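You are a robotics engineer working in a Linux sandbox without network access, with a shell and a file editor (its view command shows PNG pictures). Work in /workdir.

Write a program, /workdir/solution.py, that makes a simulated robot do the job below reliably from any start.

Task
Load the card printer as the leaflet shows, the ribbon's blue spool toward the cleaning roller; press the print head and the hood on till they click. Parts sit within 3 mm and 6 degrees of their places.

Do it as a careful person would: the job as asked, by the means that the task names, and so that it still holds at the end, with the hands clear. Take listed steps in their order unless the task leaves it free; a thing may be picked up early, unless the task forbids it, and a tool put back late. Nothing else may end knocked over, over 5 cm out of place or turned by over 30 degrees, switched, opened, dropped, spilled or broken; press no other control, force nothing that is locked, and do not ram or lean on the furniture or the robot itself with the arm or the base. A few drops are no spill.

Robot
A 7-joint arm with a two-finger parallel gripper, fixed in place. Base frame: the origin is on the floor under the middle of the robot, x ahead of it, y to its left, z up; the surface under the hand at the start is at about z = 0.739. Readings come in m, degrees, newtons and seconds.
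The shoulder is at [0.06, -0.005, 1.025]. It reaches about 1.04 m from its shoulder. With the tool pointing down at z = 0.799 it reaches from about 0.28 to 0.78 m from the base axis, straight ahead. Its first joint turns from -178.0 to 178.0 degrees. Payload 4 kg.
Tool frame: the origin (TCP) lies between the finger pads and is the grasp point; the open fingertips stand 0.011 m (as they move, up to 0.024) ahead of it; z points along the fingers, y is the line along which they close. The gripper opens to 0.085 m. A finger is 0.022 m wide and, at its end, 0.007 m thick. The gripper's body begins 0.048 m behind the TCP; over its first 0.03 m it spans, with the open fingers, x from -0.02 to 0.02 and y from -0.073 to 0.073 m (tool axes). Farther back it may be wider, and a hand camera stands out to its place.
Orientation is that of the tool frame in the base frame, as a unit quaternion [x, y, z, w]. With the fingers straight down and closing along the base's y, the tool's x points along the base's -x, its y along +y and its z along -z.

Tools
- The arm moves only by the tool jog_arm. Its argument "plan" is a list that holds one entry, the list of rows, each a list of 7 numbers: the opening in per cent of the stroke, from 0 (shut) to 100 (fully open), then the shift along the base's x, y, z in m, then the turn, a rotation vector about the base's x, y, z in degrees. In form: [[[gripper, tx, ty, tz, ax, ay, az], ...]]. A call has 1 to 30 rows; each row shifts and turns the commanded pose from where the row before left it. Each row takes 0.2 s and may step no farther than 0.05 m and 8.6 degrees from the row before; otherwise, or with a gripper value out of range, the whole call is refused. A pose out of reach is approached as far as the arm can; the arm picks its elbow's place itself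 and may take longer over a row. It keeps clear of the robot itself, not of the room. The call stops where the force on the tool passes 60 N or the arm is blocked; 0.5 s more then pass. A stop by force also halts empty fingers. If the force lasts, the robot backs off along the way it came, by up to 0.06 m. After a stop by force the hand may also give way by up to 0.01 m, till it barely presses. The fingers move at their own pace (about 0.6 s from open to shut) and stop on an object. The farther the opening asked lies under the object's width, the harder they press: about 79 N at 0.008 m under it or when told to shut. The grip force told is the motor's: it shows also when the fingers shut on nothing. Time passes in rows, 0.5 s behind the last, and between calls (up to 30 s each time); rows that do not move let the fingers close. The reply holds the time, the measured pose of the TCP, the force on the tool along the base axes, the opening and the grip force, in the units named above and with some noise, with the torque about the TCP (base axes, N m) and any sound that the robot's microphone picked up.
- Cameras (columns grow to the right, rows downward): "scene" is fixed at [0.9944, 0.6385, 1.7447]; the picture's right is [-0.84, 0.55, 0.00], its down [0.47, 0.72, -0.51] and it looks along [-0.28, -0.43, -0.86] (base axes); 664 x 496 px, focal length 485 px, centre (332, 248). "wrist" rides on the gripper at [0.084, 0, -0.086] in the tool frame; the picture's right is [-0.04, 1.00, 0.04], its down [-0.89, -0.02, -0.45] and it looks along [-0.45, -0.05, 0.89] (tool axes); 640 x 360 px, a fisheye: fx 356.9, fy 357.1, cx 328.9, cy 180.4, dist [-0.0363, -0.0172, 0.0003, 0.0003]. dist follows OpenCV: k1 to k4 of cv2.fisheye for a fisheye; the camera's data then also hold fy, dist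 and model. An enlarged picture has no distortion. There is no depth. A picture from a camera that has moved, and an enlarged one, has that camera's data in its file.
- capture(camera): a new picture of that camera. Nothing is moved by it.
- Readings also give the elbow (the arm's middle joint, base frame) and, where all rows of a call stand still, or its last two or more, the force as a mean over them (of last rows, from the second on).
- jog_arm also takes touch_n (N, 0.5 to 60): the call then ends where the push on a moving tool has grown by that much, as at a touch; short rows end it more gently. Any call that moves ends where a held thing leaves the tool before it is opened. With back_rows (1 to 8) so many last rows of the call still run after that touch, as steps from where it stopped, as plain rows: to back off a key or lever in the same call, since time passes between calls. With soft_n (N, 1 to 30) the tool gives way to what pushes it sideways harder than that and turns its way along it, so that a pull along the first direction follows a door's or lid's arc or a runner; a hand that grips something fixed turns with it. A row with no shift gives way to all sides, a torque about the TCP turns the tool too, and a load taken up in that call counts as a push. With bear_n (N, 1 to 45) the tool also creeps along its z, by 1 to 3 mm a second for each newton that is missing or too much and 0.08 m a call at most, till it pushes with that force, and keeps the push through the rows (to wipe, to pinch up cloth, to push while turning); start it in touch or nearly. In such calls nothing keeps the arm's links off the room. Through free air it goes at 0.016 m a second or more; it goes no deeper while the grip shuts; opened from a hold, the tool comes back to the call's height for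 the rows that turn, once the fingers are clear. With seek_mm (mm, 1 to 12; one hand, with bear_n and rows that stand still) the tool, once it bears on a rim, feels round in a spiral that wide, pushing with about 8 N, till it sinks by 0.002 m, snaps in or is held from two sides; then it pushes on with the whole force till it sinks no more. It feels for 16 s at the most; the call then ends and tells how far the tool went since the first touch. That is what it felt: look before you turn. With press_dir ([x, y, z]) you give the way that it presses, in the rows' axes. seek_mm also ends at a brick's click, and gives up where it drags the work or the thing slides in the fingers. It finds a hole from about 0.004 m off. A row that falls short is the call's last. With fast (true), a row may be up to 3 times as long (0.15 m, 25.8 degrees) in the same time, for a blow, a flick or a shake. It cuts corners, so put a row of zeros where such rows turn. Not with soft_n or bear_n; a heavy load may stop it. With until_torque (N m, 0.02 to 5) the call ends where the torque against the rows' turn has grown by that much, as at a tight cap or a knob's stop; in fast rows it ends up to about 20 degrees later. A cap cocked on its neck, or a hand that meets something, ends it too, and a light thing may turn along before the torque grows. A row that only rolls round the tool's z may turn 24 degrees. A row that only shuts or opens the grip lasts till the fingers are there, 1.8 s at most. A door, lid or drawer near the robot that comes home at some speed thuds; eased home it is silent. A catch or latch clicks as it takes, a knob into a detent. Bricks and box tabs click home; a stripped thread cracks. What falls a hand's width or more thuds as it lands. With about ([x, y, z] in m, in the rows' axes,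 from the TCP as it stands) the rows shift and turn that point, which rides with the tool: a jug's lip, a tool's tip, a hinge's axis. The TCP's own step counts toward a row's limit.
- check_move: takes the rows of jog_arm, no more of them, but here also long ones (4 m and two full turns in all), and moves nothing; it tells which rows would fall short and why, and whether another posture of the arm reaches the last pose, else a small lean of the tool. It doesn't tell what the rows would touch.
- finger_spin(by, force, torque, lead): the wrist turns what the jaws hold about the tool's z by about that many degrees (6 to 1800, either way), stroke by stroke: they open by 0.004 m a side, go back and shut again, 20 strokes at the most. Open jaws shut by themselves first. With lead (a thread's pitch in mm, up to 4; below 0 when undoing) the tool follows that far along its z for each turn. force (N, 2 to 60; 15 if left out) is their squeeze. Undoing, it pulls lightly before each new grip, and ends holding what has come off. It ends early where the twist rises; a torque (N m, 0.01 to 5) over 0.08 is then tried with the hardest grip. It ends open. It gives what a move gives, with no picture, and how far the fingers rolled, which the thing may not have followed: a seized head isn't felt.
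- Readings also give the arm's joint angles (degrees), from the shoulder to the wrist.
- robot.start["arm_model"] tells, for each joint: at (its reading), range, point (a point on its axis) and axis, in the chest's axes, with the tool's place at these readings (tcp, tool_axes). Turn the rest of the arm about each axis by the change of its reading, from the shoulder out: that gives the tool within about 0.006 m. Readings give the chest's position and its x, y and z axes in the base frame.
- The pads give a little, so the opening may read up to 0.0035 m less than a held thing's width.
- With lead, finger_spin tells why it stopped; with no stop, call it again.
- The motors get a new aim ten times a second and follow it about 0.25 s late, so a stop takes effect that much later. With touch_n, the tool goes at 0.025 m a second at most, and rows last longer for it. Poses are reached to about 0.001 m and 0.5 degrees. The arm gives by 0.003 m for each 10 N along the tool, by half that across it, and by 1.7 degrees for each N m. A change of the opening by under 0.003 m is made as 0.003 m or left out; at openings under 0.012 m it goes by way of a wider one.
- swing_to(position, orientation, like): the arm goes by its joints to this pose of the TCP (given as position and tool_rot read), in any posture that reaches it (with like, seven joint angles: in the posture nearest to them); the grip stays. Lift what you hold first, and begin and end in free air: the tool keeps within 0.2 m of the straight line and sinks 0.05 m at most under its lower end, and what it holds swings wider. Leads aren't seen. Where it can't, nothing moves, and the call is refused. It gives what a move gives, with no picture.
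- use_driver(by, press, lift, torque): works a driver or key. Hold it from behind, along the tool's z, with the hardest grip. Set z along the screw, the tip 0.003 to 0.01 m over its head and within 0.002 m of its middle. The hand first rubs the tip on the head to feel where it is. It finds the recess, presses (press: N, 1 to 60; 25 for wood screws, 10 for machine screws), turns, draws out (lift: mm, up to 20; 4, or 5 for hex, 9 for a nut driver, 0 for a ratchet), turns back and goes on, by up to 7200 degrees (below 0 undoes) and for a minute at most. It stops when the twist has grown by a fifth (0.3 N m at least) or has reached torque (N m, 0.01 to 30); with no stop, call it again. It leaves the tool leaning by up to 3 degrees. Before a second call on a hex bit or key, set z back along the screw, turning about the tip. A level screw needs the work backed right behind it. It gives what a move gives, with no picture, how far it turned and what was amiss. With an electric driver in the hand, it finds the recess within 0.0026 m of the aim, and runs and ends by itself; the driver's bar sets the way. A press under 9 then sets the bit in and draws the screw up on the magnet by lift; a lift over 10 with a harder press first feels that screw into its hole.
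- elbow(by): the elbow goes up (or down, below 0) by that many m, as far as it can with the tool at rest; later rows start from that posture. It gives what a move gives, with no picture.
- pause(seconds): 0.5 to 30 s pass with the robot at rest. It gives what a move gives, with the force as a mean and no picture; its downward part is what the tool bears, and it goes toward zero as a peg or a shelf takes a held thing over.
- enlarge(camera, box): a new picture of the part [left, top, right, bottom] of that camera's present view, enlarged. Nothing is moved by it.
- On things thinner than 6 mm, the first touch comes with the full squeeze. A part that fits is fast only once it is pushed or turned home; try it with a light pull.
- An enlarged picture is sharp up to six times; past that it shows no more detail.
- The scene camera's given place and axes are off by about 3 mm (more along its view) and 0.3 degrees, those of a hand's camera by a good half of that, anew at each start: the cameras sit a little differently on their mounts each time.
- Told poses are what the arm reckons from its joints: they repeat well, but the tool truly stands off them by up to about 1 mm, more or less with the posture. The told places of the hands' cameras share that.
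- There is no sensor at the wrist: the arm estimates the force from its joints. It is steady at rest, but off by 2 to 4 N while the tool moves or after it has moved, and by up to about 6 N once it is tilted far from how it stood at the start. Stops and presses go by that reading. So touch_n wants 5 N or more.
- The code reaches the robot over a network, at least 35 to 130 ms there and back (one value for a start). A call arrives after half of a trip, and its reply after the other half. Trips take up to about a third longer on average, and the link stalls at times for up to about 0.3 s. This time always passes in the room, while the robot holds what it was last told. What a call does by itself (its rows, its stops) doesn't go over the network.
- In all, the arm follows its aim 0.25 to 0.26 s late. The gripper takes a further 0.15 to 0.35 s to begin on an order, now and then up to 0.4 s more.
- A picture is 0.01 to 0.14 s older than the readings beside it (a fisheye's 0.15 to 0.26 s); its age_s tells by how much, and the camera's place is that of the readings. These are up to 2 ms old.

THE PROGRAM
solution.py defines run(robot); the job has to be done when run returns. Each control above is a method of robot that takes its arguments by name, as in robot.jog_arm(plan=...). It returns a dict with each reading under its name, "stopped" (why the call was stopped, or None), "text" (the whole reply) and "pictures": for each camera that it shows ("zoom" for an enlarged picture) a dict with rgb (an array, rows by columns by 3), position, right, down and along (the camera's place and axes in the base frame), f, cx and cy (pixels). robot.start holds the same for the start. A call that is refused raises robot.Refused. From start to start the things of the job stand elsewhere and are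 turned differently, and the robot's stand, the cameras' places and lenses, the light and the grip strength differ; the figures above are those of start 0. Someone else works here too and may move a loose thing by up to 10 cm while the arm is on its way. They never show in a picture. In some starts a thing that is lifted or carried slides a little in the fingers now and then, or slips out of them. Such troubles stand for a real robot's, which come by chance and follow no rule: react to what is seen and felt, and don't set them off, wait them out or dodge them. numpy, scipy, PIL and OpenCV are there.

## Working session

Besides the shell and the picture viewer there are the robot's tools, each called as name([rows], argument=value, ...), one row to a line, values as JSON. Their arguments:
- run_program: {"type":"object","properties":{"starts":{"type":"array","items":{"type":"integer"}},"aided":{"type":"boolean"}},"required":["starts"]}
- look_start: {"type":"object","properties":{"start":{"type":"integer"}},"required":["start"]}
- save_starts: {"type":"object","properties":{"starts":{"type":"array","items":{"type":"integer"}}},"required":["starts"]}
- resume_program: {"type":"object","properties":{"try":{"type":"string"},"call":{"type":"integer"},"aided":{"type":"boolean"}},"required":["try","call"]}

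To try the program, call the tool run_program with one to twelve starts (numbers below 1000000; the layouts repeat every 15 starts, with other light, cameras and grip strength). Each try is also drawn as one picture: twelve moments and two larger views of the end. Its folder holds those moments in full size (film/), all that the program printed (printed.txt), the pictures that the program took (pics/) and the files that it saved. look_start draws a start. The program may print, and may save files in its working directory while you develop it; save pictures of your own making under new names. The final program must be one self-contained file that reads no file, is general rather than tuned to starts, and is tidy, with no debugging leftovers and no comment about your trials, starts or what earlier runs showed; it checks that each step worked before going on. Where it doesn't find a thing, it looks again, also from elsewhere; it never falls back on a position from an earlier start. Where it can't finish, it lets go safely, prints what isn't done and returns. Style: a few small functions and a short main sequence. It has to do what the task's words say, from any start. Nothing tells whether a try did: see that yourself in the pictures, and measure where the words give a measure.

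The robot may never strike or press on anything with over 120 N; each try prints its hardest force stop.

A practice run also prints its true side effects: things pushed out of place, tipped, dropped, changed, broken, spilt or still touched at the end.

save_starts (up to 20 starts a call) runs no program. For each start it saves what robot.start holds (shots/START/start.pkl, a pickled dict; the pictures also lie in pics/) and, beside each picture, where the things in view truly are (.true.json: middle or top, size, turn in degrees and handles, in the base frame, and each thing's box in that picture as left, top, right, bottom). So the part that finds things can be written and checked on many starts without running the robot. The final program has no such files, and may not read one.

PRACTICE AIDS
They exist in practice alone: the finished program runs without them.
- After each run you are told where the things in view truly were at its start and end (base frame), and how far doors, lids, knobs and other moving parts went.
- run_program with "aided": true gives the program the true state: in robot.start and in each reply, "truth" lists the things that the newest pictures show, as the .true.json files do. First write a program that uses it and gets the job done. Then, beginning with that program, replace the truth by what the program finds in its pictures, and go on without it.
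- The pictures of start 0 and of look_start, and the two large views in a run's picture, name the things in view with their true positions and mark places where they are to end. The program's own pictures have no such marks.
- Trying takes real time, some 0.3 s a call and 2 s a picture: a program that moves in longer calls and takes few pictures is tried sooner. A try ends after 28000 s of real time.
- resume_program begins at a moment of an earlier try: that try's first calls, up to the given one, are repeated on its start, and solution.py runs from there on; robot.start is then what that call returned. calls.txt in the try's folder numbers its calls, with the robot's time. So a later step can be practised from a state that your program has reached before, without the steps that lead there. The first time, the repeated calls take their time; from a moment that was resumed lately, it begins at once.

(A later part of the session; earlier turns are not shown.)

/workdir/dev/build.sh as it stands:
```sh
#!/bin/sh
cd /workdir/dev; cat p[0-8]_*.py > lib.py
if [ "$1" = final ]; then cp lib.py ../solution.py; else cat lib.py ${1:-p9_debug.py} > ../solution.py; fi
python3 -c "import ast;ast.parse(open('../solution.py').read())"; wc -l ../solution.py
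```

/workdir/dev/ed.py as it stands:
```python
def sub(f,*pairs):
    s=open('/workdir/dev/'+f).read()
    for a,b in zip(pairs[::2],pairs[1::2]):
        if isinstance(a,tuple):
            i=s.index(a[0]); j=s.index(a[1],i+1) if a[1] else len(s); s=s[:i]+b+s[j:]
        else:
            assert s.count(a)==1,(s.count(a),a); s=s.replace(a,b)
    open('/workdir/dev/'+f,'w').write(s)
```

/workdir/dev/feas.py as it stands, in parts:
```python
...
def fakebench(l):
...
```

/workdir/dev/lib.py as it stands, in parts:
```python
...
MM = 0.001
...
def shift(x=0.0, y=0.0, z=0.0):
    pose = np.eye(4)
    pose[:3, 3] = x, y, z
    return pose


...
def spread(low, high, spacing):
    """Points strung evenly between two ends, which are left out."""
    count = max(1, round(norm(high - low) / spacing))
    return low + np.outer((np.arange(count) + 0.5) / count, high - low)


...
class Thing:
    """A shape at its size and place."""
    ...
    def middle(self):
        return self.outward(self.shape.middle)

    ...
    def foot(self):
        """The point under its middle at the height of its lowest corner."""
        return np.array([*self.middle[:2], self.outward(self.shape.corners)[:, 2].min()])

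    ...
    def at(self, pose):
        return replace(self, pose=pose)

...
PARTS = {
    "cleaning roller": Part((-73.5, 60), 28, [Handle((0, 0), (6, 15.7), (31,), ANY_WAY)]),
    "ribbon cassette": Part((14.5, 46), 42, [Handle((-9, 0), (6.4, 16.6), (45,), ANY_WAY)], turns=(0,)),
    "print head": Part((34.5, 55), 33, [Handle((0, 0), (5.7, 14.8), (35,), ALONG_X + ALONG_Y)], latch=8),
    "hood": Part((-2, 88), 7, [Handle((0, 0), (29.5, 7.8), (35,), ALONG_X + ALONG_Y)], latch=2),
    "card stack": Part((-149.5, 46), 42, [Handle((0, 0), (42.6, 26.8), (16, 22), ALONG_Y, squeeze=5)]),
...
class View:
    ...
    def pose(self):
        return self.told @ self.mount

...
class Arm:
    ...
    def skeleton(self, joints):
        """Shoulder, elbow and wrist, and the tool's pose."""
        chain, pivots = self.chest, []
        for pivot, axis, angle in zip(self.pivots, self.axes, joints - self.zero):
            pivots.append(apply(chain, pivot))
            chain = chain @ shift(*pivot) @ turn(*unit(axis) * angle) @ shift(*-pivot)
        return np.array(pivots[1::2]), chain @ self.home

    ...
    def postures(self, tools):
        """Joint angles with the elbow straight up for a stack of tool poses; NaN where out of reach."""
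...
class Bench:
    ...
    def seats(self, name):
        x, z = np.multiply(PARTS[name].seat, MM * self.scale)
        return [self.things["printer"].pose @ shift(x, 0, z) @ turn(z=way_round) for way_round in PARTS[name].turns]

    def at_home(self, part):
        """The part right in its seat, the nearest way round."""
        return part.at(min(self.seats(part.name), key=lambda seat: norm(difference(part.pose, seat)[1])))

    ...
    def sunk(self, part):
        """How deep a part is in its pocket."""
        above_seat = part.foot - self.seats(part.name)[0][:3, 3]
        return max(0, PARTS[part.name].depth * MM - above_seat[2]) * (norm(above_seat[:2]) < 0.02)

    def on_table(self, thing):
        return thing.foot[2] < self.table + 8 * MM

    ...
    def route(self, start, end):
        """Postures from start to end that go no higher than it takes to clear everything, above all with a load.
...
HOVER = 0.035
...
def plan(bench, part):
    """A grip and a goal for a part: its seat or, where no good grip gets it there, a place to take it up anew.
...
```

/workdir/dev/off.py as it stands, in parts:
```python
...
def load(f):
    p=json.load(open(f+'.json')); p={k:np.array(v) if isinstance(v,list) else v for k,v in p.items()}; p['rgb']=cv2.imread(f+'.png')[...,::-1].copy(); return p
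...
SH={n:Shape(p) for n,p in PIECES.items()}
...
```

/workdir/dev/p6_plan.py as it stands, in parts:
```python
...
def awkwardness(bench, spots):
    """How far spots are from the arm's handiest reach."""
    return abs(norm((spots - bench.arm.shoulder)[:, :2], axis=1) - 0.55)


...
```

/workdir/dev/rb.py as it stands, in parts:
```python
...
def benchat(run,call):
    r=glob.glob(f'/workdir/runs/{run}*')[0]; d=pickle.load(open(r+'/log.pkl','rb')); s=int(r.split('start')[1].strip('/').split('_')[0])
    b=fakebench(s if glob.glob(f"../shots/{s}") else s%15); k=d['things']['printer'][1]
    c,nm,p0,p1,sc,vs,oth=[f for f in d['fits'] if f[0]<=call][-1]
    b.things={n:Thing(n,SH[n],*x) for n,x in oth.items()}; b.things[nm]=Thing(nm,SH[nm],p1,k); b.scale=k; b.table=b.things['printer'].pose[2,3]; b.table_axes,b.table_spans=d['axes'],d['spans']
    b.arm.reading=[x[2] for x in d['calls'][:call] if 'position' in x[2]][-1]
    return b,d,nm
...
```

View /tmp/a.png

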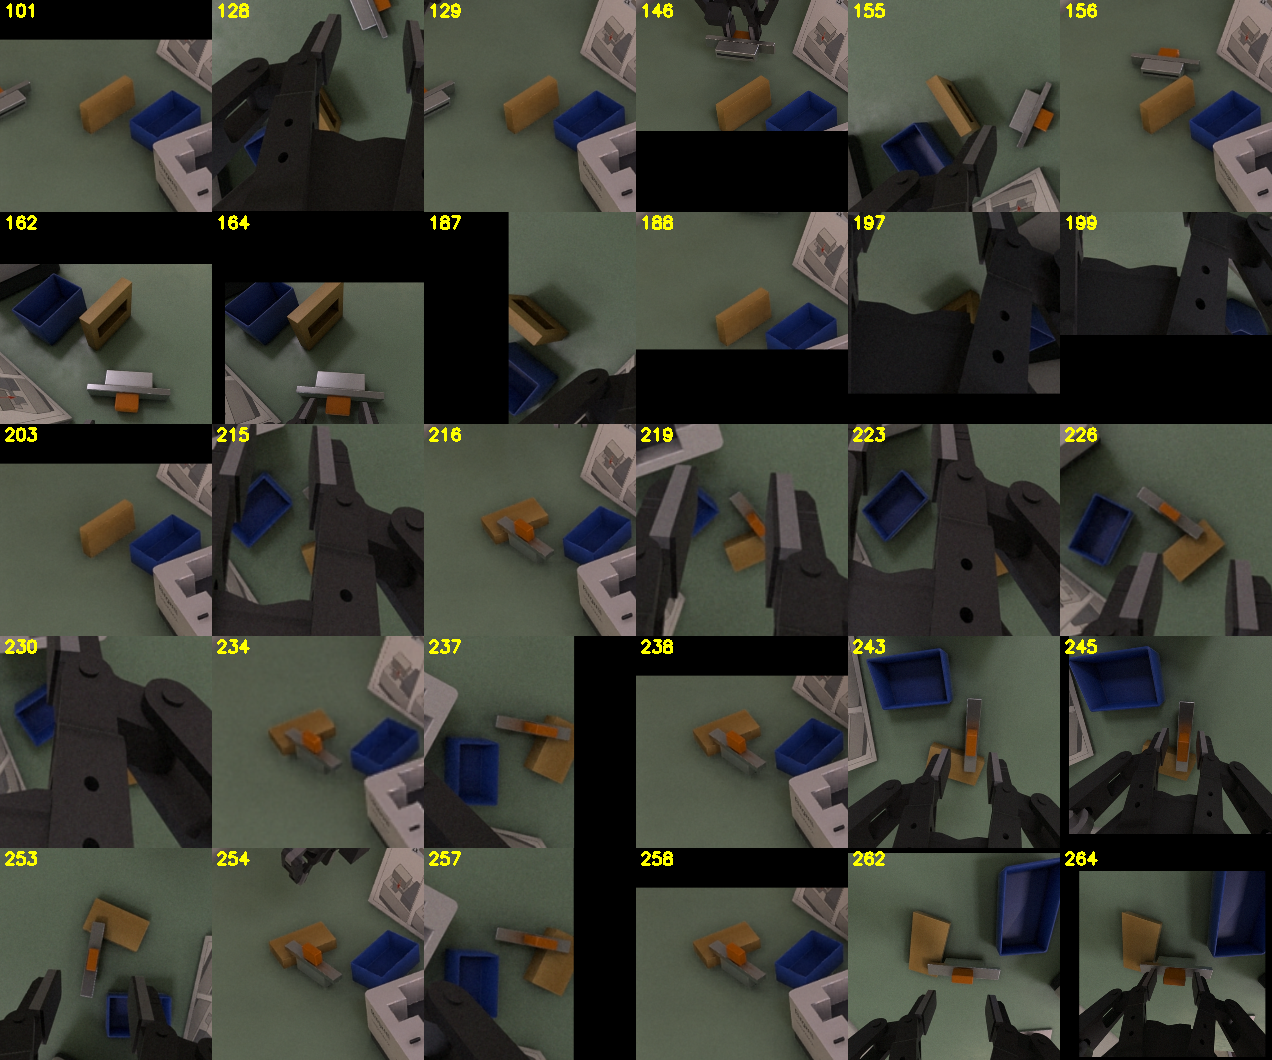

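```bash
cd /workdir/dev; mkdir -p bak48; cp p[0-9]_* ../solution.py bak48/; cat p6_plan.py; cat feas.py
```

```text
# ---------------------------------------------------------------- choosing grips

STAND_OFF = shift(z=-0.06)
HOVER = 0.035
EASY, DETOUR = 130, 70  # the cost of a plan that needs no second thought, and that of setting a part down on the way
MAKESHIFT = 150         # the cost of not using a handle
REPEAT = 8              # the cost of a pose of the hand that has been tried for this part before
WIDE, NARROW = 22, 8    # how much wider than a handle the jaws open to take it and to leave it, in mm


@dataclass(frozen=True, eq=False)
class Grip:
    tool: np.ndarray    # the tool's pose in the part's frame
    width: float
    squeeze: float
    skew: float         # by how much the closing jaws may turn the part
    cost: float


def handle_grips(handle, closing, shape, scale):
    """Grips cost less the more of the pads bears on the handle, and the nearer to its middle."""
    middle = shift(*np.multiply(handle.middle, scale * MM))
    rim = shape.corners[shape.corners[:, 2] > shape.size[2] - MM, :2] / MM - handle.middle
    rim = np.clip(rim, np.negative(handle.halves), handle.halves) * scale
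    half, along = abs(rim @ turn(z=closing)[:2, :2]).max(0)
    skew = (closing + 45) % 90 - 45 if np.ptp(handle.halves) else 0
    for floor, tilt, share in product(handle.floors, range(-115, 116, 5), np.linspace(-1, 1, 11)):
        height = floor * scale + 11 * abs(np.sin(np.radians(tilt)))
        tip = middle @ turn(z=closing - 90) @ shift(share * along * MM, 0, height * MM) @ turn(y=tilt) @ turn(x=180)
        bearing = [shape.distance(apply(tip, PAD + (0, side * (half - 1) * MM, 0)) / scale) < 0 for side in (-1, 1)]
        bite = np.sum(bearing, 1).min()
        if bite >= 8:
            lever = norm(apply(inv(middle) @ tip, PAD[np.any(bearing, 0)].mean(0))[:2]) / MM
            cost = handle.cost + 1000 / bite + lever + abs(skew)
            for flip in (0, 180):
                yield Grip(tip @ turn(z=flip) @ shift(z=-fingertip(2 * half) * MM), 2 * half, handle.squeeze, skew, cost)


def body_grips(shape, scale):
    """Makeshift grips across any two opposite faces, for a part that lies so that its handle is of no use."""
    sturdy, patch = ~np.isin(shape.paints, DELICATE), (1.5 * shape.spacing / MM) ** 2
    for closing, tilt, share in product((UPRIGHT, turn(z=90), turn(x=90)), range(0, 360, 10), np.linspace(-0.9, 0.9, 13)):
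        line = shift(*shape.middle * scale) @ closing @ turn(y=tilt) @ shift(x=share * shape.radius * scale)
        x, y, z = apply(inv(line), shape.skin * scale).T / MM
        between, facing = abs(x) < 12, shape.normals @ line[:3, 1]
        for depth in z[between].min() + np.array([14, 22, 30]) if between.any() else ():
            held = between & (z < depth)
            low, high = y[held].min(), y[held].max()
            bearing = held & sturdy & [(facing < -0.99) & (y < low + 1.2), (facing > 0.99) & (y > high - 1.2)]
            area = bearing.sum(1).min() * patch
            if area > 50 and high - low < STROKE - NARROW:
                tip = line @ shift(0, (low + high) / 2 * MM, (depth - fingertip(high - low)) * MM)
                for flip in (0, 180):
                    yield Grip(tip @ turn(z=flip), high - low, 4, 0, MAKESHIFT + 4000 / area + abs(share) * shape.radius / MM)


@lru_cache(maxsize=None)
def grips(name, shape, scale):
    """All grips in which nothing but the pads touches the part."""
    part = Thing(name, shape, UPRIGHT, scale)
    found = [grip for handle in PARTS[name].handles for closing in handle.closings
             for grip in handle_grips(handle, closing, shape, scale)] + list(body_grips(shape, scale))
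    return [grip for grip in found if part.distance(apply(grip.tool, hand_points(round(grip.width + 4))[0]), 2 * MM).min() > MM]


def crowding(bench, tools):
    """A cost for poses in which the upper arm passes closely over the leaflet."""
    headings, leans = np.radians(np.nan_to_num(bench.arm.postures(tools)[:, :2].T))
    ways = np.c_[np.sin(leans) * np.cos(headings), np.sin(leans) * np.sin(headings), np.cos(leans)]
    spaces = [bench.things["leaflet"].distance(bench.arm.shoulder + length * ways) for length in np.linspace(0.14, bench.arm.upper, 12)]
    return np.maximum(75 - np.min(spaces, 0) / MM, 0) ** 2 / 4


class Place:
    """A part in one pose, with the cost of going on from there and of using each grip there."""

    def __init__(self, bench, part, gape, onward=0.0, exact=False):
        self.bench, self.part, self.gape, self.onward, self.checked = bench, part, gape, onward, {}
        self.grips = grips(part.name, part.shape, part.scale)
        tools = part.pose @ np.array([grip.tool for grip in self.grips])
        self.lift, self.joints = shift(z=bench.sunk(part) + HOVER), np.nan_to_num(bench.arm.postures(tools))
        tilts = np.degrees(np.arccos(-tools[:, 2, 2].clip(-1, 1)))
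        lowest = np.array([(hand_shape(round(grip.width)).corners @ tool[2, :3]).min() for grip, tool in zip(self.grips, tools)])
        usable = (tilts < 82) & (tools[:, 2, 3] + lowest > bench.table) & [not (exact and grip.skew) for grip in self.grips]
        strains = np.mean([bench.arm.strain(station) for station in (tools, tools @ STAND_OFF, self.lift @ tools)], 0)
        repeats = sum(norm((tools - tried) * (1, 1, 1, 10), axis=(1, 2)) < 0.7 for tried in bench.tried)
        self.efforts = np.where(usable, strains + (tilts / 8) ** 2 + REPEAT * repeats ** 2, np.inf)
        self.efforts[usable] += crowding(bench, tools)[usable]
        if exact:
            self.efforts[usable] += self.sight_costs((tools[usable] @ bench.camera)[:, :3, 3])

    def sight_costs(self, eyes):
        """For a part that hangs just over its pocket, an eye should see all of it, and from another side than the scene camera."""
        lift = (self.bench.sunk(self.part) + 4 * MM) * UP
        points = self.part.outward(self.part.shape.skin[:12]) + lift
        hidden = np.any([[other.hides(eyes + lift, point) for point in points] for other in self.bench.besides(self.part.name)], 0)
        scene_eye = self.bench.robot.start["pictures"]["scene"]["position"]
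        alike = unit(eyes - self.part.middle) @ unit(scene_eye - self.part.middle)
        return 100 * hidden.mean(0) + 25 * np.maximum(alike, 0) ** 4

    def allows(self, i):
        """Whether the hand has room for that grip: at the part, drawn back from it, and with the part lifted."""
        if i not in self.checked:
            grip, others = self.grips[i], self.bench.besides(self.part.name)
            at = self.part.pose @ grip.tool
            self.checked[i] = all(self.bench.slack_at(tool, grip.width + gape, obstacles) > 0 for tool, gape, obstacles in (
                (at, self.gape, [*others, self.part]), (at, 4, others), (at @ STAND_OFF, self.gape, others), (self.lift @ at, 0, others)))
        return self.checked[i]


def best_move(start, ends):
    """The cheapest way to take a part from one place to one of the others: its cost, grip and end."""
    costs = np.array([end.onward + end.efforts + norm(end.joints - start.joints, axis=1) / 20 for end in ends])
    costs += start.efforts + [grip.cost for grip in start.grips]
    for end, i in np.c_[np.unravel_index(costs.argsort(None)[:np.isfinite(costs).sum()], costs.shape)]:
        if start.checked.get(i, True) and ends[end].allows(i) and start.allows(i):
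            return costs[end, i], start.grips[i], ends[end].part.pose
    return np.inf, None, None


def awkwardness(bench, spots):
    """How far spots are from the arm's handiest reach."""
    return abs(norm((spots - bench.arm.shoulder)[:, :2], axis=1) - 0.55)


def free_spots(bench, part):
    """Spots on the bare table where a part could be set down, the handiest first."""
    spots = bench.spots(0.02)
    disc = (part.radius + 0.015) * np.array([turn(z=angle)[:3, 0] * share for angle in range(0, 360, 20) for share in (0.5, 1)])
    space = np.minimum(bench.inside(spots).min(1), room(spots + 0.02 * UP, bench.besides(part.name), 0.2))
    vacant = (bare(spots[:, None] + disc, bench.overview) > 0.3) | (norm(spots[:, None] + disc - part.middle, axis=-1) < part.radius)
    costs = awkwardness(bench, spots) + norm(spots - part.middle, axis=1) / 4 - space
    costs[(space < part.radius + 0.015) | (vacant.mean(1) < 0.9)] = np.inf
    while np.isfinite(costs.min()):
        spot = spots[costs.argmin()]
        costs[norm(spots - spot, axis=1) < 0.08] = np.inf
        yield spot


def leaning_in(part, seat, lean):
    """The part in its seat, leaning about the middle of the pocket with its low edge on the floor."""
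    middle = shift(z=PARTS[part.name].depth / 2 * MM)
    part = part.at(seat @ middle @ turn(x=lean) @ inv(middle))
    return part.at(shift(z=seat[2, 3] - part.foot[2]) @ part.pose)


def way_stations(part):
    """The attitudes by which a part may be brought upright, the last one first."""
    if part.pose[2, 2] > 0.7:
        return [UPRIGHT]
    if abs(part.pose[2, 0]) > 0.7:
        return [UPRIGHT, turn(y=-90 * np.sign(part.pose[2, 0]))]
    leaning = turn(*35 * unit(np.cross(part.pose[2, :3], UP)))
    return [UPRIGHT, leaning, ON_SIDE, inv(ON_SIDE), part.pose]


def plan(bench, part):
    """A grip and a goal for a part: its seat or, where no good grip gets it there, a place to take it up anew.

    Both are None if no grip will do.
    """
    start = Place(bench, part, WIDE)
    seats = [Place(bench, leaning_in(part, seat, lean), NARROW, 20 * abs(lean), exact=True)
             for seat in bench.seats(part.name) for lean in PARTS[part.name].leans]
    cost, grip, goal = best_move(start, seats)
    for count, spot in enumerate(islice(free_spots(bench, part), 8)):
        if cost < EASY + count * DETOUR or not any(map(start.allows, np.flatnonzero(np.isfinite(start.efforts)))):
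            break
        ends = seats
        for attitude in way_stations(part):
            stops = [Place(bench, part.resting(turn(z=yaw) @ attitude, spot), WIDE) for yaw in range(0, 360, 30)]
            for stop in stops:
                stop.onward = DETOUR + best_move(stop, ends)[0]
            ends = ends + stops
        cost, grip, goal = min((cost, grip, goal), best_move(start, ends), key=itemgetter(0))
    return grip, goal


def drag_way(bench, part):
    """A shift over the table that takes a part toward easy reach and away from other things."""
    ways = 0.06 * np.array([turn(z=angle)[:3, 0] for angle in range(0, 360, 20)])
    points, others = part.outward(part.shape.skin[:300]), bench.besides(part.name)
    spaces = np.array([[room(points + share * way, others, 0.04).min() for share in np.linspace(0, 1, 5)] for way in ways])
    barred = (spaces.min(1) < np.minimum(spaces[:, 0] - MM, 5 * MM)) | (bench.inside(part.middle + ways).min(1) < part.radius)
    return ways[np.argmin(awkwardness(bench, part.middle + ways) - spaces[:, -1] + barred)]


def plan_drag(bench, part):
    """A pose in which the shut fingers bear on a part's top, and the shift by which they can slide it without tipping it."""
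    shape, way, others = part.shape, drag_way(bench, part), bench.besides(part.name)
    skin, outward = part.outward(shape.skin), part.middle - bench.arm.shoulder
    bearings = part.inward(skin + (skin[:, 2:] - part.foot[2]) * (unit(way) - UP) / 2)
    steady = (abs(bearings - shape.middle) < shape.size / 2).all(1) & (shape.normals @ part.pose[2, :3] > 0.95)
    options = list(product(skin[steady & ~np.isin(shape.paints, DELICATE)][:200], range(10, 81, 5), (0, 180)))
    if options and bench.on_table(part):
        tools = np.array([shift(*top) @ turn(z=np.degrees(np.arctan2(outward[1], outward[0]))) @ turn(y=-tilt) @ turn(x=180)
                          @ shift(11 * MM, 0, -fingertip(0) * MM) @ turn(z=flip) for top, tilt, flip in options])
        costs = bench.arm.strain(tools) + bench.arm.strain(shift(*way) @ tools) + crowding(bench, tools)
        costs += [(tilt / 8) ** 2 + norm((top - part.middle)[:2]) / MM for top, tilt, _ in options]
        for tool in tools[np.argsort(costs)[:np.isfinite(costs).sum()]]:
            if all(bench.slack_at(shift(*step) @ tool, 0, things) > 0 for step, things in ((4 * MM * UP, [*others, part]), (way, others))):
                return tool, way
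    raise Setback("it can't be reached")


from off import *
def fakebench(l):
    st=pickle.load(open(f'../shots/{l}/start.pkl','rb')); b=Bench(Fake(st)); b.shapes=SH
    for n in SH:
        t=truething(l,n)
        if t: b.things[n]=t
    p=b.things['printer']; b.scale=p.scale; b.table=p.pose[2,3]
    for n,t in b.things.items():
        if n in PARTS: b.things[n]=t.resting(t.pose,(*t.middle[:2],b.table))
    pic=st['pictures']['scene']; v=View('scene',pic,np.eye(4),b.arm.limbs(),None)
    px=v.project(grid(np.array([0.65,0.05,.739]),0.25,0.45,0.01)); co=v.image[v.cells(px[v.frames(px)])]; g=co[:,1]/(co.sum(1)+30); v.table_colour=np.median(co[g>np.percentile(g,40)],0)
    ax,sp=table_edges(np.array([.6,0,.739]),[v])
    ys=[t.middle@ax[1] for t in b.things.values()]
    if abs(np.diff(sp[1])[0]-1.25)>.05: sp[1]=(sp[1,0],sp[1,0]+1.25) if pic['position'][1]>0 else (sp[1,1]-1.25,sp[1,1])
    sp[0]=(.22,1.02); b.table_axes,b.table_spans=ax,sp; b.dbg=f'{sp[1].round(2)} {min(ys):.2f} {max(ys):.2f}'
    return b
import off; off.bare=lambda p,v: np.ones(p.shape[:-1])
if __name__=='__main__':
  for l in map(int,sys.argv[1:]):
    b=fakebench(l); out=[]; t0=time.time()
    for n in PARTS:
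        o=n[-6:]
        for k in range(2):
            p=b.things[n]
            try: g,goal=plan(b,p)
            except Setback as e: o+=' FAIL'; break
            tl=lambda T: f"{np.degrees(np.arccos(min(1,-(T@g.tool)[2,2]))):.0f}/{b.arm.postures((T@g.tool)[None])[0,3]:.0f}"
            o+=f" w{g.width:.0f} c{g.cost:.0f}{"SKEW"*bool(g.skew)} {tl(p.pose)}>{tl(goal)}"; b.things[n]=p.at(goal)
            if norm(goal[:3,3]-b.seats(n)[0][:3,3])<.01: break
        b.things[n]=p.at(b.seats(n)[0]); out.append(o)
    print(l,b.dbg,f'{time.time()-t0:.0f}s',' | '.join(out),flush=True)
```

```bash
cd /workdir/dev; export OMP_NUM_THREADS=1; cat > ex.py <<'E'
from feas import *
for l in map(int,sys.argv[1:]):
    b=fakebench(l); out=[]; R=b.things.get('head rest'); tot=0; ex=0
    if not R: print(l,'no rest'); continue
    for n in PARTS:
        for k in range(3):
            p=b.things[n]; g,goal=plan(b,p)
            b.load=p.at(inv(g.tool)); del b.things[n]; b.arm.opening=g.width; b.arm.reading=dict(b.arm.reading,finger_gap=g.width*MM)
            a,e=(b.arm.postures((shift(z=b.sunk(p.at(T))+HOVER)@T@g.tool)[None])[0] for T in(p.pose,goal))
            path=[a]+b.route(a,e); P=np.array([b.load.at(b.arm.skeleton(j)[1]@b.load.pose).middle for u,v in zip(path,path[1:]) for j in spread(u,v,.5)])
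            ds=norm(np.diff(P,axis=0),axis=1); over=norm((P[1:]-R.middle)[:,:2],axis=1)<p.radius*.7+.04
            tot+=ds.sum(); ex+=ds[over].sum()
            if over.any(): out.append(f'{n[-6:]}{k} {ds[over].sum()*100:.0f}cm')
            b.load=None; b.things[n]=p.at(goal)
            if norm(goal[:3,3]-b.seats(n)[0][:3,3])<.01: break
    print(l,f'rest h {2e3*(R.middle[2]-b.table):.0f} total {tot:.1f} m over {ex/tot:.2f}',*out,flush=True)
E
(python3 ex.py 0 1 2 3 4 5 6 7 > /tmp/e1 2>&1 &  python3 ex.py 8 9 10 11 12 13 14 > /tmp/e2 2>&1; wait); cat /tmp/e1 /tmp/e2
```

```text
0 no rest
1 rest h 17 total 4.4 m over 0.11 t head0 17cm t head1 16cm t head2 16cm
2 rest h 18 total 3.6 m over 0.00
3 no rest
4 rest h 18 total 3.4 m over 0.00
5 rest h 17 total 3.8 m over 0.00
6 no rest
7 rest h 17 total 3.0 m over 0.04 t head0 11cm
Traceback (most recent call last):
  File "/workdir/dev/ex.py", line 7, in <module>
    p=b.things[n]; g,goal=plan(b,p)
                          ~~~~^^^^^
  File "<string>", line 1259, in plan
  File "<string>", line 1185, in __init__
  File "<string>", line 1167, in crowding
KeyError: 'leaflet'
```

```bash
cd /workdir/dev; export OMP_NUM_THREADS=1; cat > ex.py <<'E'
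from feas import *
b=fakebench(1); res={}
for r in sorted(glob.glob(f'/workdir/runs/{sys.argv[1]}_*')):
    try: d=pickle.load(open(r+'/log.pkl','rb'))
    except Exception: continue
    s=int(r.split('start')[1])
    if 'head rest' not in d['things']: res.setdefault(s%15,[]).append(f'{s}:unseen'); continue
    R=Thing('r',SH['head rest'],*d['things']['head rest']); last=None; tot=ex=0; n=0
    for nm,k,rep,st in d['calls']:
        if 'joint angles' not in rep: continue
        if last and nm=='swing_to' and last['gripper_force']>10:
            P=np.array([b.arm.skeleton(j)[1][:3,3] for j in spread(np.array(last['joint angles']),np.array(rep['joint angles']),.5)])
            if len(P)>1:
                ds=norm(np.diff(P,axis=0),axis=1); tot+=ds.sum(); ex+=ds[norm((P[1:]-R.middle)[:,:2],axis=1)<.07].sum()
        last=rep
    res.setdefault(s%15,[]).append(f'{s}:h{2e3*(R.middle[2]-R.foot[2]):.0f},{ex/tot:.2f}')
for l in sorted(res): print(l,*res[l])
E
python3 ex.py '04[0-5]'
```

```text
0 75:h18,0.00 90:h18,0.00
1 76:h17,0.04 91:h17,0.09
2 77:h19,0.00 92:h18,0.00
3 78:h18,0.05 93:h18,0.06
4 79:h18,0.00 94:h18,0.00
5 80:h17,0.00 95:h17,0.00
6 81:h19,0.00 96:h18,0.00
7 82:h18,0.04 97:h18,0.03
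8 83:h17,0.00 98:h17,0.00
9 69:h17,0.02 84:h17,0.03 99:h17,0.04 99:h17,0.03
10 70:h18,0.02 85:h18,0.03 100:h18,0.02 100:h18,0.03
11 86:h46,0.00 101:h46,0.00 86:h46,0.00
12 87:h46,0.02 102:h46,0.00
13 73:h46,0.03 88:h46,0.03 103:h46,0.06
14 74:h18,0.03 89:h18,0.03
```

```bash
cd /workdir/dev; export OMP_NUM_THREADS=1; python3 hid.py 048_start116:.627,.363,.775,89 048_start117:.61,-.126,.793,-95 048_start118:.642,.075,.785,68 048_start119:.652,.203,.783,150 048_start120:.677,.148,.788,108 048_start121:.705,.149,.787,96; ./build.sh
```

```text
1629 ../solution.py
```

View /tmp/a.png

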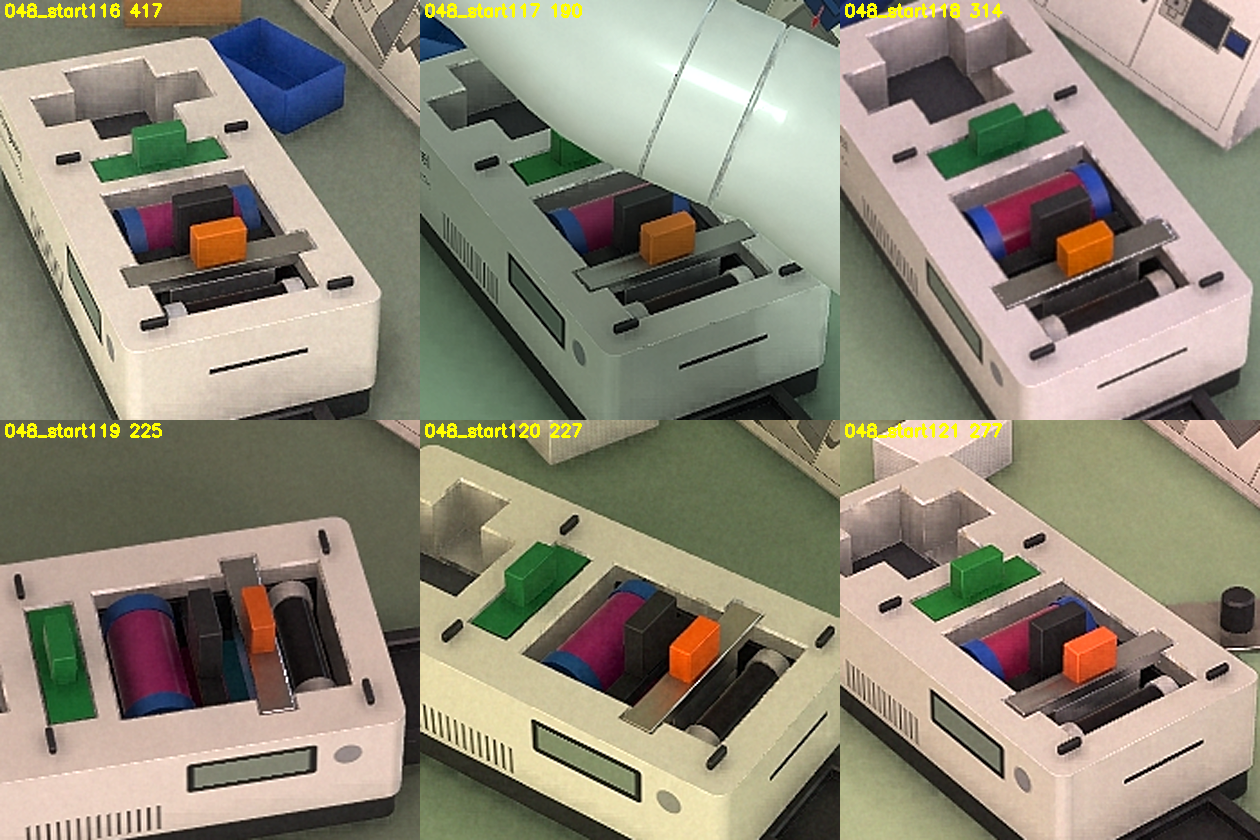

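```bash
cd /workdir/dev; export OMP_NUM_THREADS=1; python3 - <<'E'
from ed import sub
sub('p6_plan.py','''def free_spots(bench, part):
''','''def hazard(bench, part, spots):
    """A cost for spots to or from which a part would pass over the head rest, if that stands on edge and could be toppled."""
    rest = bench.things.get("head rest")
    if not rest or abs(rest.pose[2, 2]) > 0.7:
        return 0
    ways = np.r_[np.linspace(part.middle, spots, 20), np.linspace(spots, bench.at_home(part).middle, 20)]
    return 2 * np.maximum(part.radius + rest.radius - norm((ways - rest.middle)[..., :2], axis=2).min(0), 0)


def free_spots(bench, part):
''','''awkwardness(bench, spots) + norm(spots - part.middle, axis=1) / 4 - space''','''awkwardness(bench, spots) + hazard(bench, part, spots) + norm(spots - part.middle, axis=1) / 4 - space''')
E
./build.sh; cat > hzd.py <<'E'
from rb import *
import off
np.set_printoptions(precision=2,suppress=True)
H=off.hazard
for run in sys.argv[1:]:
    d=pickle.load(open(glob.glob(f'/workdir/runs/{run}*')[0]+'/log.pkl','rb')); c=[c for c,t in d['notes'] if 'PLAN print head' in t][0]
    for h in (lambda *a:0,H):
        off.hazard=h; b,d,nm=benchat(run,c); n='print head'; o=[b.things['head rest'].middle[:2],b.things[n].middle[:2]]
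        for k in range(4):
            p=b.things[n]; g,goal=plan(b,p); b.things[n]=p.at(goal); o.append(goal[:2,3])
            if not b.on_table(b.things[n]): break
        print(run,*o,flush=True)
E
python3 hzd.py 045_start103 042_start88 045_start102 043_start101
```

```text
1638 ../solution.py
045_start103 [ 0.58 -0.28] [ 0.66 -0.42] [ 0.52 -0.35] [ 0.44 -0.44] [0.65 0.1 ]
045_start103 [ 0.58 -0.28] [ 0.66 -0.42] [ 0.39 -0.46] [ 0.36 -0.46] [0.65 0.1 ]
042_start88 [ 0.58 -0.28] [ 0.66 -0.42] [ 0.52 -0.35] [ 0.4  -0.44] [0.65 0.11]
042_start88 [ 0.58 -0.28] [ 0.66 -0.42] [ 0.41 -0.44] [ 0.38 -0.44] [0.65 0.11]
045_start102 [0.69 0.26] [0.74 0.37] [ 0.61 -0.16]
045_start102 [0.69 0.26] [0.74 0.37] [ 0.61 -0.16]
043_start101 [0.51 0.01] [ 0.6  -0.14] [ 0.6  -0.14] [0.63 0.39]
043_start101 [0.51 0.01] [ 0.6  -0.14] [ 0.6  -0.14] [0.63 0.39]
```

```bash
cd /workdir/dev; export OMP_NUM_THREADS=1; python3 - <<'E'
from ed import sub
sub('p6_plan.py',('def hazard','def free_spots'),'''def hazard(bench, part, spots):
    """A cost for spots to or from which a part would be swung over the head rest, if that stands on edge and may topple."""
    rest = bench.things.get("head rest")
    if not rest or abs(rest.pose[2, 2]) > 0.7:
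        return 0
    start, stops, end, danger = ((points - bench.arm.shoulder) @ (1, 1j, 0)
                                 for points in (part.middle, spots, bench.at_home(part).middle, rest.middle))
    arcs = np.r_[np.geomspace(start, stops, 20), np.geomspace(stops, end, 20)]
    return 2 * np.maximum(part.radius + rest.radius - abs(arcs - danger).min(0), 0)


''')
E
./build.sh; python3 -c "
import numpy as np; print(np.__version__, np.geomspace(.5-.4j,np.array([.6+.1j,.2+.9j]),4))"; python3 hzd.py 045_start103 042_start88 040_start87 043_start101
```

```text
1640 ../solution.py
2.3.5 [[0.5       -4.00000000e-01j 0.5       -4.00000000e-01j]
 [0.58103446-2.42088564e-01j 0.72304324+6.37602947e-04j]
 [0.61469883-7.08881226e-02j 0.63665061+5.11164545e-01j]
 [0.6       +1.00000000e-01j 0.2       +9.00000000e-01j]]
045_start103 [ 0.58 -0.28] [ 0.66 -0.42] [ 0.52 -0.35] [ 0.44 -0.44] [0.65 0.1 ]
045_start103 [ 0.58 -0.28] [ 0.66 -0.42] [ 0.69 -0.18] [0.54 0.26] [0.65 0.1 ]
042_start88 [ 0.58 -0.28] [ 0.66 -0.42] [ 0.52 -0.35] [ 0.4  -0.44] [0.65 0.11]
042_start88 [ 0.58 -0.28] [ 0.66 -0.42] [ 0.69 -0.18] [0.54 0.26] [0.65 0.11]
040_start87 [0.69 0.26] [0.74 0.37] [ 0.61 -0.16]
040_start87 [0.69 0.26] [0.74 0.37] [ 0.61 -0.16]
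043_start101 [0.51 0.01] [ 0.6  -0.14] [ 0.6  -0.14] [0.63 0.39]
043_start101 [0.51 0.01] [ 0.6  -0.14] [ 0.6  -0.14] [0.63 0.39]
```

run_program(starts=[118,133,122,123,124,125], aided=true)

```text
start 118: the program ran to its end; ended at 773 s after 371 calls; force stops 0; side effects: none; picture: runs/049_start118/film.png
truly, at the start (base frame, m): cleaning roller middle [0.676, -0.247, 0.764], turned -1.0 degrees; ribbon cassette middle [0.45, 0.402, 0.771], turned -172.0 degrees; blank card stack middle [0.566, 0.504, 0.758], turned -69.0 degrees; card weight middle [0.778, -0.116, 0.753], turned 103.0 degrees; card catcher middle [0.546, -0.196, 0.757], turned 179.0 degrees; print head middle [0.659, -0.417, 0.749], turned 80.0 degrees; printer hood middle [0.356, 0.257, 0.768], turned -171.0 degrees
truly, at the end (base frame, m): blank card stack middle [0.59, -0.056, 0.801], turned -112.0 degrees; card weight middle [0.591, -0.055, 0.832], turned 68.0 degrees; card catcher middle [0.696, 0.208, 0.772], turned -112.0 degrees; printer hood middle [0.642, 0.073, 0.85], turned 69.0 degrees; card printer middle [0.642, 0.075, 0.785], turned 68.0 degrees
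print head: it did not come up with the hand
The printer is loaded.
AUDIT roller 0,-1,0/0,0 ssette -1,0,-1/0,0  stack -1,-1,-1/0,0 weight 1,-1,0/0,0 atcher 0,0,0/0,0 t head 0,-1,0/1,0 hood 0,-1,0/1,0 leaflet 1/0 leant [] seeks [] maxF 26

start 133: the program ran to its end; ended at 840 s after 415 calls; force stops 0; side effects: none; picture: runs/049_start133/film.png
truly, at the start (base frame, m): cleaning roller middle [0.676, -0.247, 0.764], turned -1.0 degrees; ribbon cassette middle [0.45, 0.402, 0.771], turned -172.0 degrees; blank card stack middle [0.566, 0.504, 0.758], turned -69.0 degrees; card weight middle [0.778, -0.116, 0.753], turned 103.0 degrees; card catcher middle [0.546, -0.196, 0.757], turned 179.0 degrees; print head middle [0.659, -0.417, 0.749], turned 80.0 degrees; printer hood middle [0.356, 0.257, 0.768], turned -171.0 degrees; card printer leaflet middle [0.366, -0.116, 0.865], turned 84.0 degrees; card printer middle [0.642, 0.075, 0.785], turned 68.0 degrees; print head rest middle [0.575, -0.279, 0.764], turned 87.0 degrees
truly, at the end (base frame, m): card weight middle [0.591, -0.056, 0.832], turned 69.0 degrees; card catcher middle [0.695, 0.208, 0.772], turned -112.0 degrees; printer hood middle [0.642, 0.073, 0.85], turned 68.0 degrees; card printer middle [0.642, 0.075, 0.785], turned 68.0 degrees
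cleaning roller: the arm was stopped on its way: the held thing left the tool; the commanded pose is now the measured one
The printer is loaded.
AUDIT roller 0,-1,0/0,0 ssette -1,0,-1/0,0  stack 1,-1,-1/0,0 weight 0,-2,0/1,0 atcher 0,1,0/0,0 t head 0,-1,0/1,0 hood 0,-1,0/0,0 leaflet 1/-0 leant [] seeks [131, 406] maxF 27

start 122: the program ran to its end; ended at 572 s after 289 calls; force stops 0; side effects: none; picture: runs/049_start122/film.png
truly, at the start (base frame, m): cleaning roller middle [0.591, -0.458, 0.767], turned -25.0 degrees; ribbon cassette middle [0.659, 0.427, 0.775], turned 147.0 degrees; blank card stack middle [0.464, -0.003, 0.76], turned -97.0 degrees; card weight middle [0.837, 0.21, 0.755], turned 98.0 degrees; card catcher middle [0.661, -0.315, 0.759], turned 102.0 degrees; print head middle [0.478, -0.23, 0.75], turned 138.0 degrees; printer hood middle [0.466, 0.188, 0.771], turned 84.0 degrees; card printer leaflet middle [0.31, -0.138, 0.875], turned 87.0 degrees; card printer middle [0.663, 0.012, 0.79], turned 104.0 degrees
truly, at the end (base frame, m): blank card stack middle [0.699, -0.137, 0.808], turned -76.0 degrees; card weight middle [0.699, -0.137, 0.842], turned 104.0 degrees; card catcher middle [0.626, 0.165, 0.776], turned 104.0 degrees; printer hood middle [0.663, 0.01, 0.861], turned 104.0 degrees; card printer middle [0.663, 0.012, 0.79], turned 104.0 degrees
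The printer is loaded.
AUDIT roller 0,0,0/-1,0 ssette 0,-1,0/0,0  stack 0,1,0/0,0 weight 0,1,0/0,0 atcher 1,-1,0/0,0 t head 1,-1,0/0,0 hood 0,0,0/0,0 leaflet 4/-7 leant [] seeks [] maxF 28

start 123: the program ran to its end; ended at 622 s after 307 calls; force stops 0; side effects: none; picture: runs/049_start123/film.png
truly, at the start (base frame, m): cleaning roller middle [0.698, -0.286, 0.77], turned 78.0 degrees; ribbon cassette middle [0.762, 0.323, 0.778], turned 7.0 degrees; blank card stack middle [0.473, 0.026, 0.764], turned 113.0 degrees; card weight middle [0.626, -0.387, 0.759], turned 178.0 degrees; card catcher middle [0.639, 0.369, 0.763], turned 95.0 degrees; print head middle [0.519, -0.29, 0.754], turned 38.0 degrees; printer hood middle [0.384, 0.267, 0.774], turned -58.0 degrees; print head rest middle [0.498, -0.367, 0.754], turned 86.0 degrees; card printer leaflet middle [0.301, -0.127, 0.885], turned 88.0 degrees; card printer middle [0.634, -0.032, 0.792], turned 100.0 degrees
truly, at the end (base frame, m): blank card stack middle [0.662, -0.18, 0.81], turned 100.0 degrees; card weight middle [0.662, -0.18, 0.843], turned -80.0 degrees; card catcher middle [0.606, 0.12, 0.779], turned 100.0 degrees; printer hood middle [0.634, -0.034, 0.863], turned -80.0 degrees; card printer middle [0.634, -0.032, 0.792], turned 100.0 degrees
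The printer is loaded.
AUDIT roller 1,-1,0/1,0 ssette 0,-1,0/1,0  stack 0,-2,1/0,0 weight 0,-2,0/0,0 atcher 1,1,1/0,0 t head 1,0,0/0,0 hood 0,0,1/0,0 leaflet 7/-6 leant [] seeks [] maxF 35

start 124: the program ran to its end; ended at 720 s after 334 calls; force stops 0; side effects: none; picture: runs/049_start124/film.png
truly, at the start (base frame, m): cleaning roller middle [0.646, -0.183, 0.759], turned 130.0 degrees; ribbon cassette middle [0.567, 0.397, 0.767], turned -109.0 degrees; blank card stack middle [0.48, -0.114, 0.753], turned -102.0 degrees; card weight middle [0.705, 0.356, 0.748], turned -45.0 degrees; card catcher middle [0.766, -0.201, 0.752], turned 13.0 degrees; print head middle [0.593, -0.372, 0.743], turned -13.0 degrees; printer hood middle [0.394, 0.3, 0.763], turned -74.0 degrees; card printer middle [0.62, 0.084, 0.781], turned 88.0 degrees; card printer leaflet middle [0.314, -0.037, 0.871], turned 88.0 degrees
truly, at the end (base frame, m): blank card stack middle [0.602, -0.066, 0.798], turned -94.0 degrees; card weight middle [0.602, -0.067, 0.831], turned -94.0 degrees; card catcher middle [0.624, 0.232, 0.768], turned -93.0 degrees; printer hood middle [0.613, 0.079, 0.85], turned -94.0 degrees; card printer middle [0.613, 0.081, 0.781], turned 86.0 degrees
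card weight: the arm was stopped on its way: the held thing left the tool; the commanded pose is now the measured one
The printer is loaded.
AUDIT roller 1,0,0/0,0 ssette 0,0,0/0,0  stack 1,1,-1/0,0 weight 0,1,0/0,0 atcher 0,0,0/1,0 t head 0,-1,0/0,0 hood 0,0,0/0,0 leaflet 6/-7 leant [] seeks [270, 284, 325] maxF 26

start 125: the program ran to its end; ended at 927 s after 424 calls; force stops 0; side effects: none; picture: runs/049_start125/film.png
truly, at the start (base frame, m): cleaning roller middle [0.763, -0.07, 0.759], turned 40.0 degrees; ribbon cassette middle [0.422, 0.406, 0.767], turned -94.0 degrees; blank card stack middle [0.601, -0.111, 0.754], turned 138.0 degrees; card weight middle [0.472, 0.199, 0.749], turned 99.0 degrees; card catcher middle [0.555, 0.444, 0.753], turned -176.0 degrees; print head middle [0.462, -0.028, 0.744], turned 29.0 degrees; printer hood middle [0.466, 0.611, 0.763], turned -23.0 degrees; card printer leaflet middle [0.307, 0.05, 0.877], turned 88.0 degrees; card printer middle [0.669, 0.149, 0.781], turned 58.0 degrees; print head rest middle [0.538, -0.169, 0.744], turned 49.0 degrees
truly, at the end (base frame, m): card weight middle [0.596, 0.028, 0.829], turned 59.0 degrees; card catcher middle [0.745, 0.273, 0.768], turned -122.0 degrees; printer hood middle [0.668, 0.148, 0.847], turned -122.0 degrees; card printer middle [0.669, 0.149, 0.781], turned 58.0 degrees
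ribbon cassette: it no longer lies where it was seen
print head: the arm was stopped on its way: the held thing left the tool; the commanded pose is now the measured one
print head: it no longer lies where it was seen
The printer is loaded.
AUDIT roller 1,-1,0/0,0 ssette 1,0,0/0,0  stack 1,-1,1/1,0 weight 2,-2,0/1,0 atcher 0,1,0/0,0 t head 0,0,0/1,0 hood 1,0,0/0,0 leaflet 3/1 leant [] seeks [] maxF 39
```

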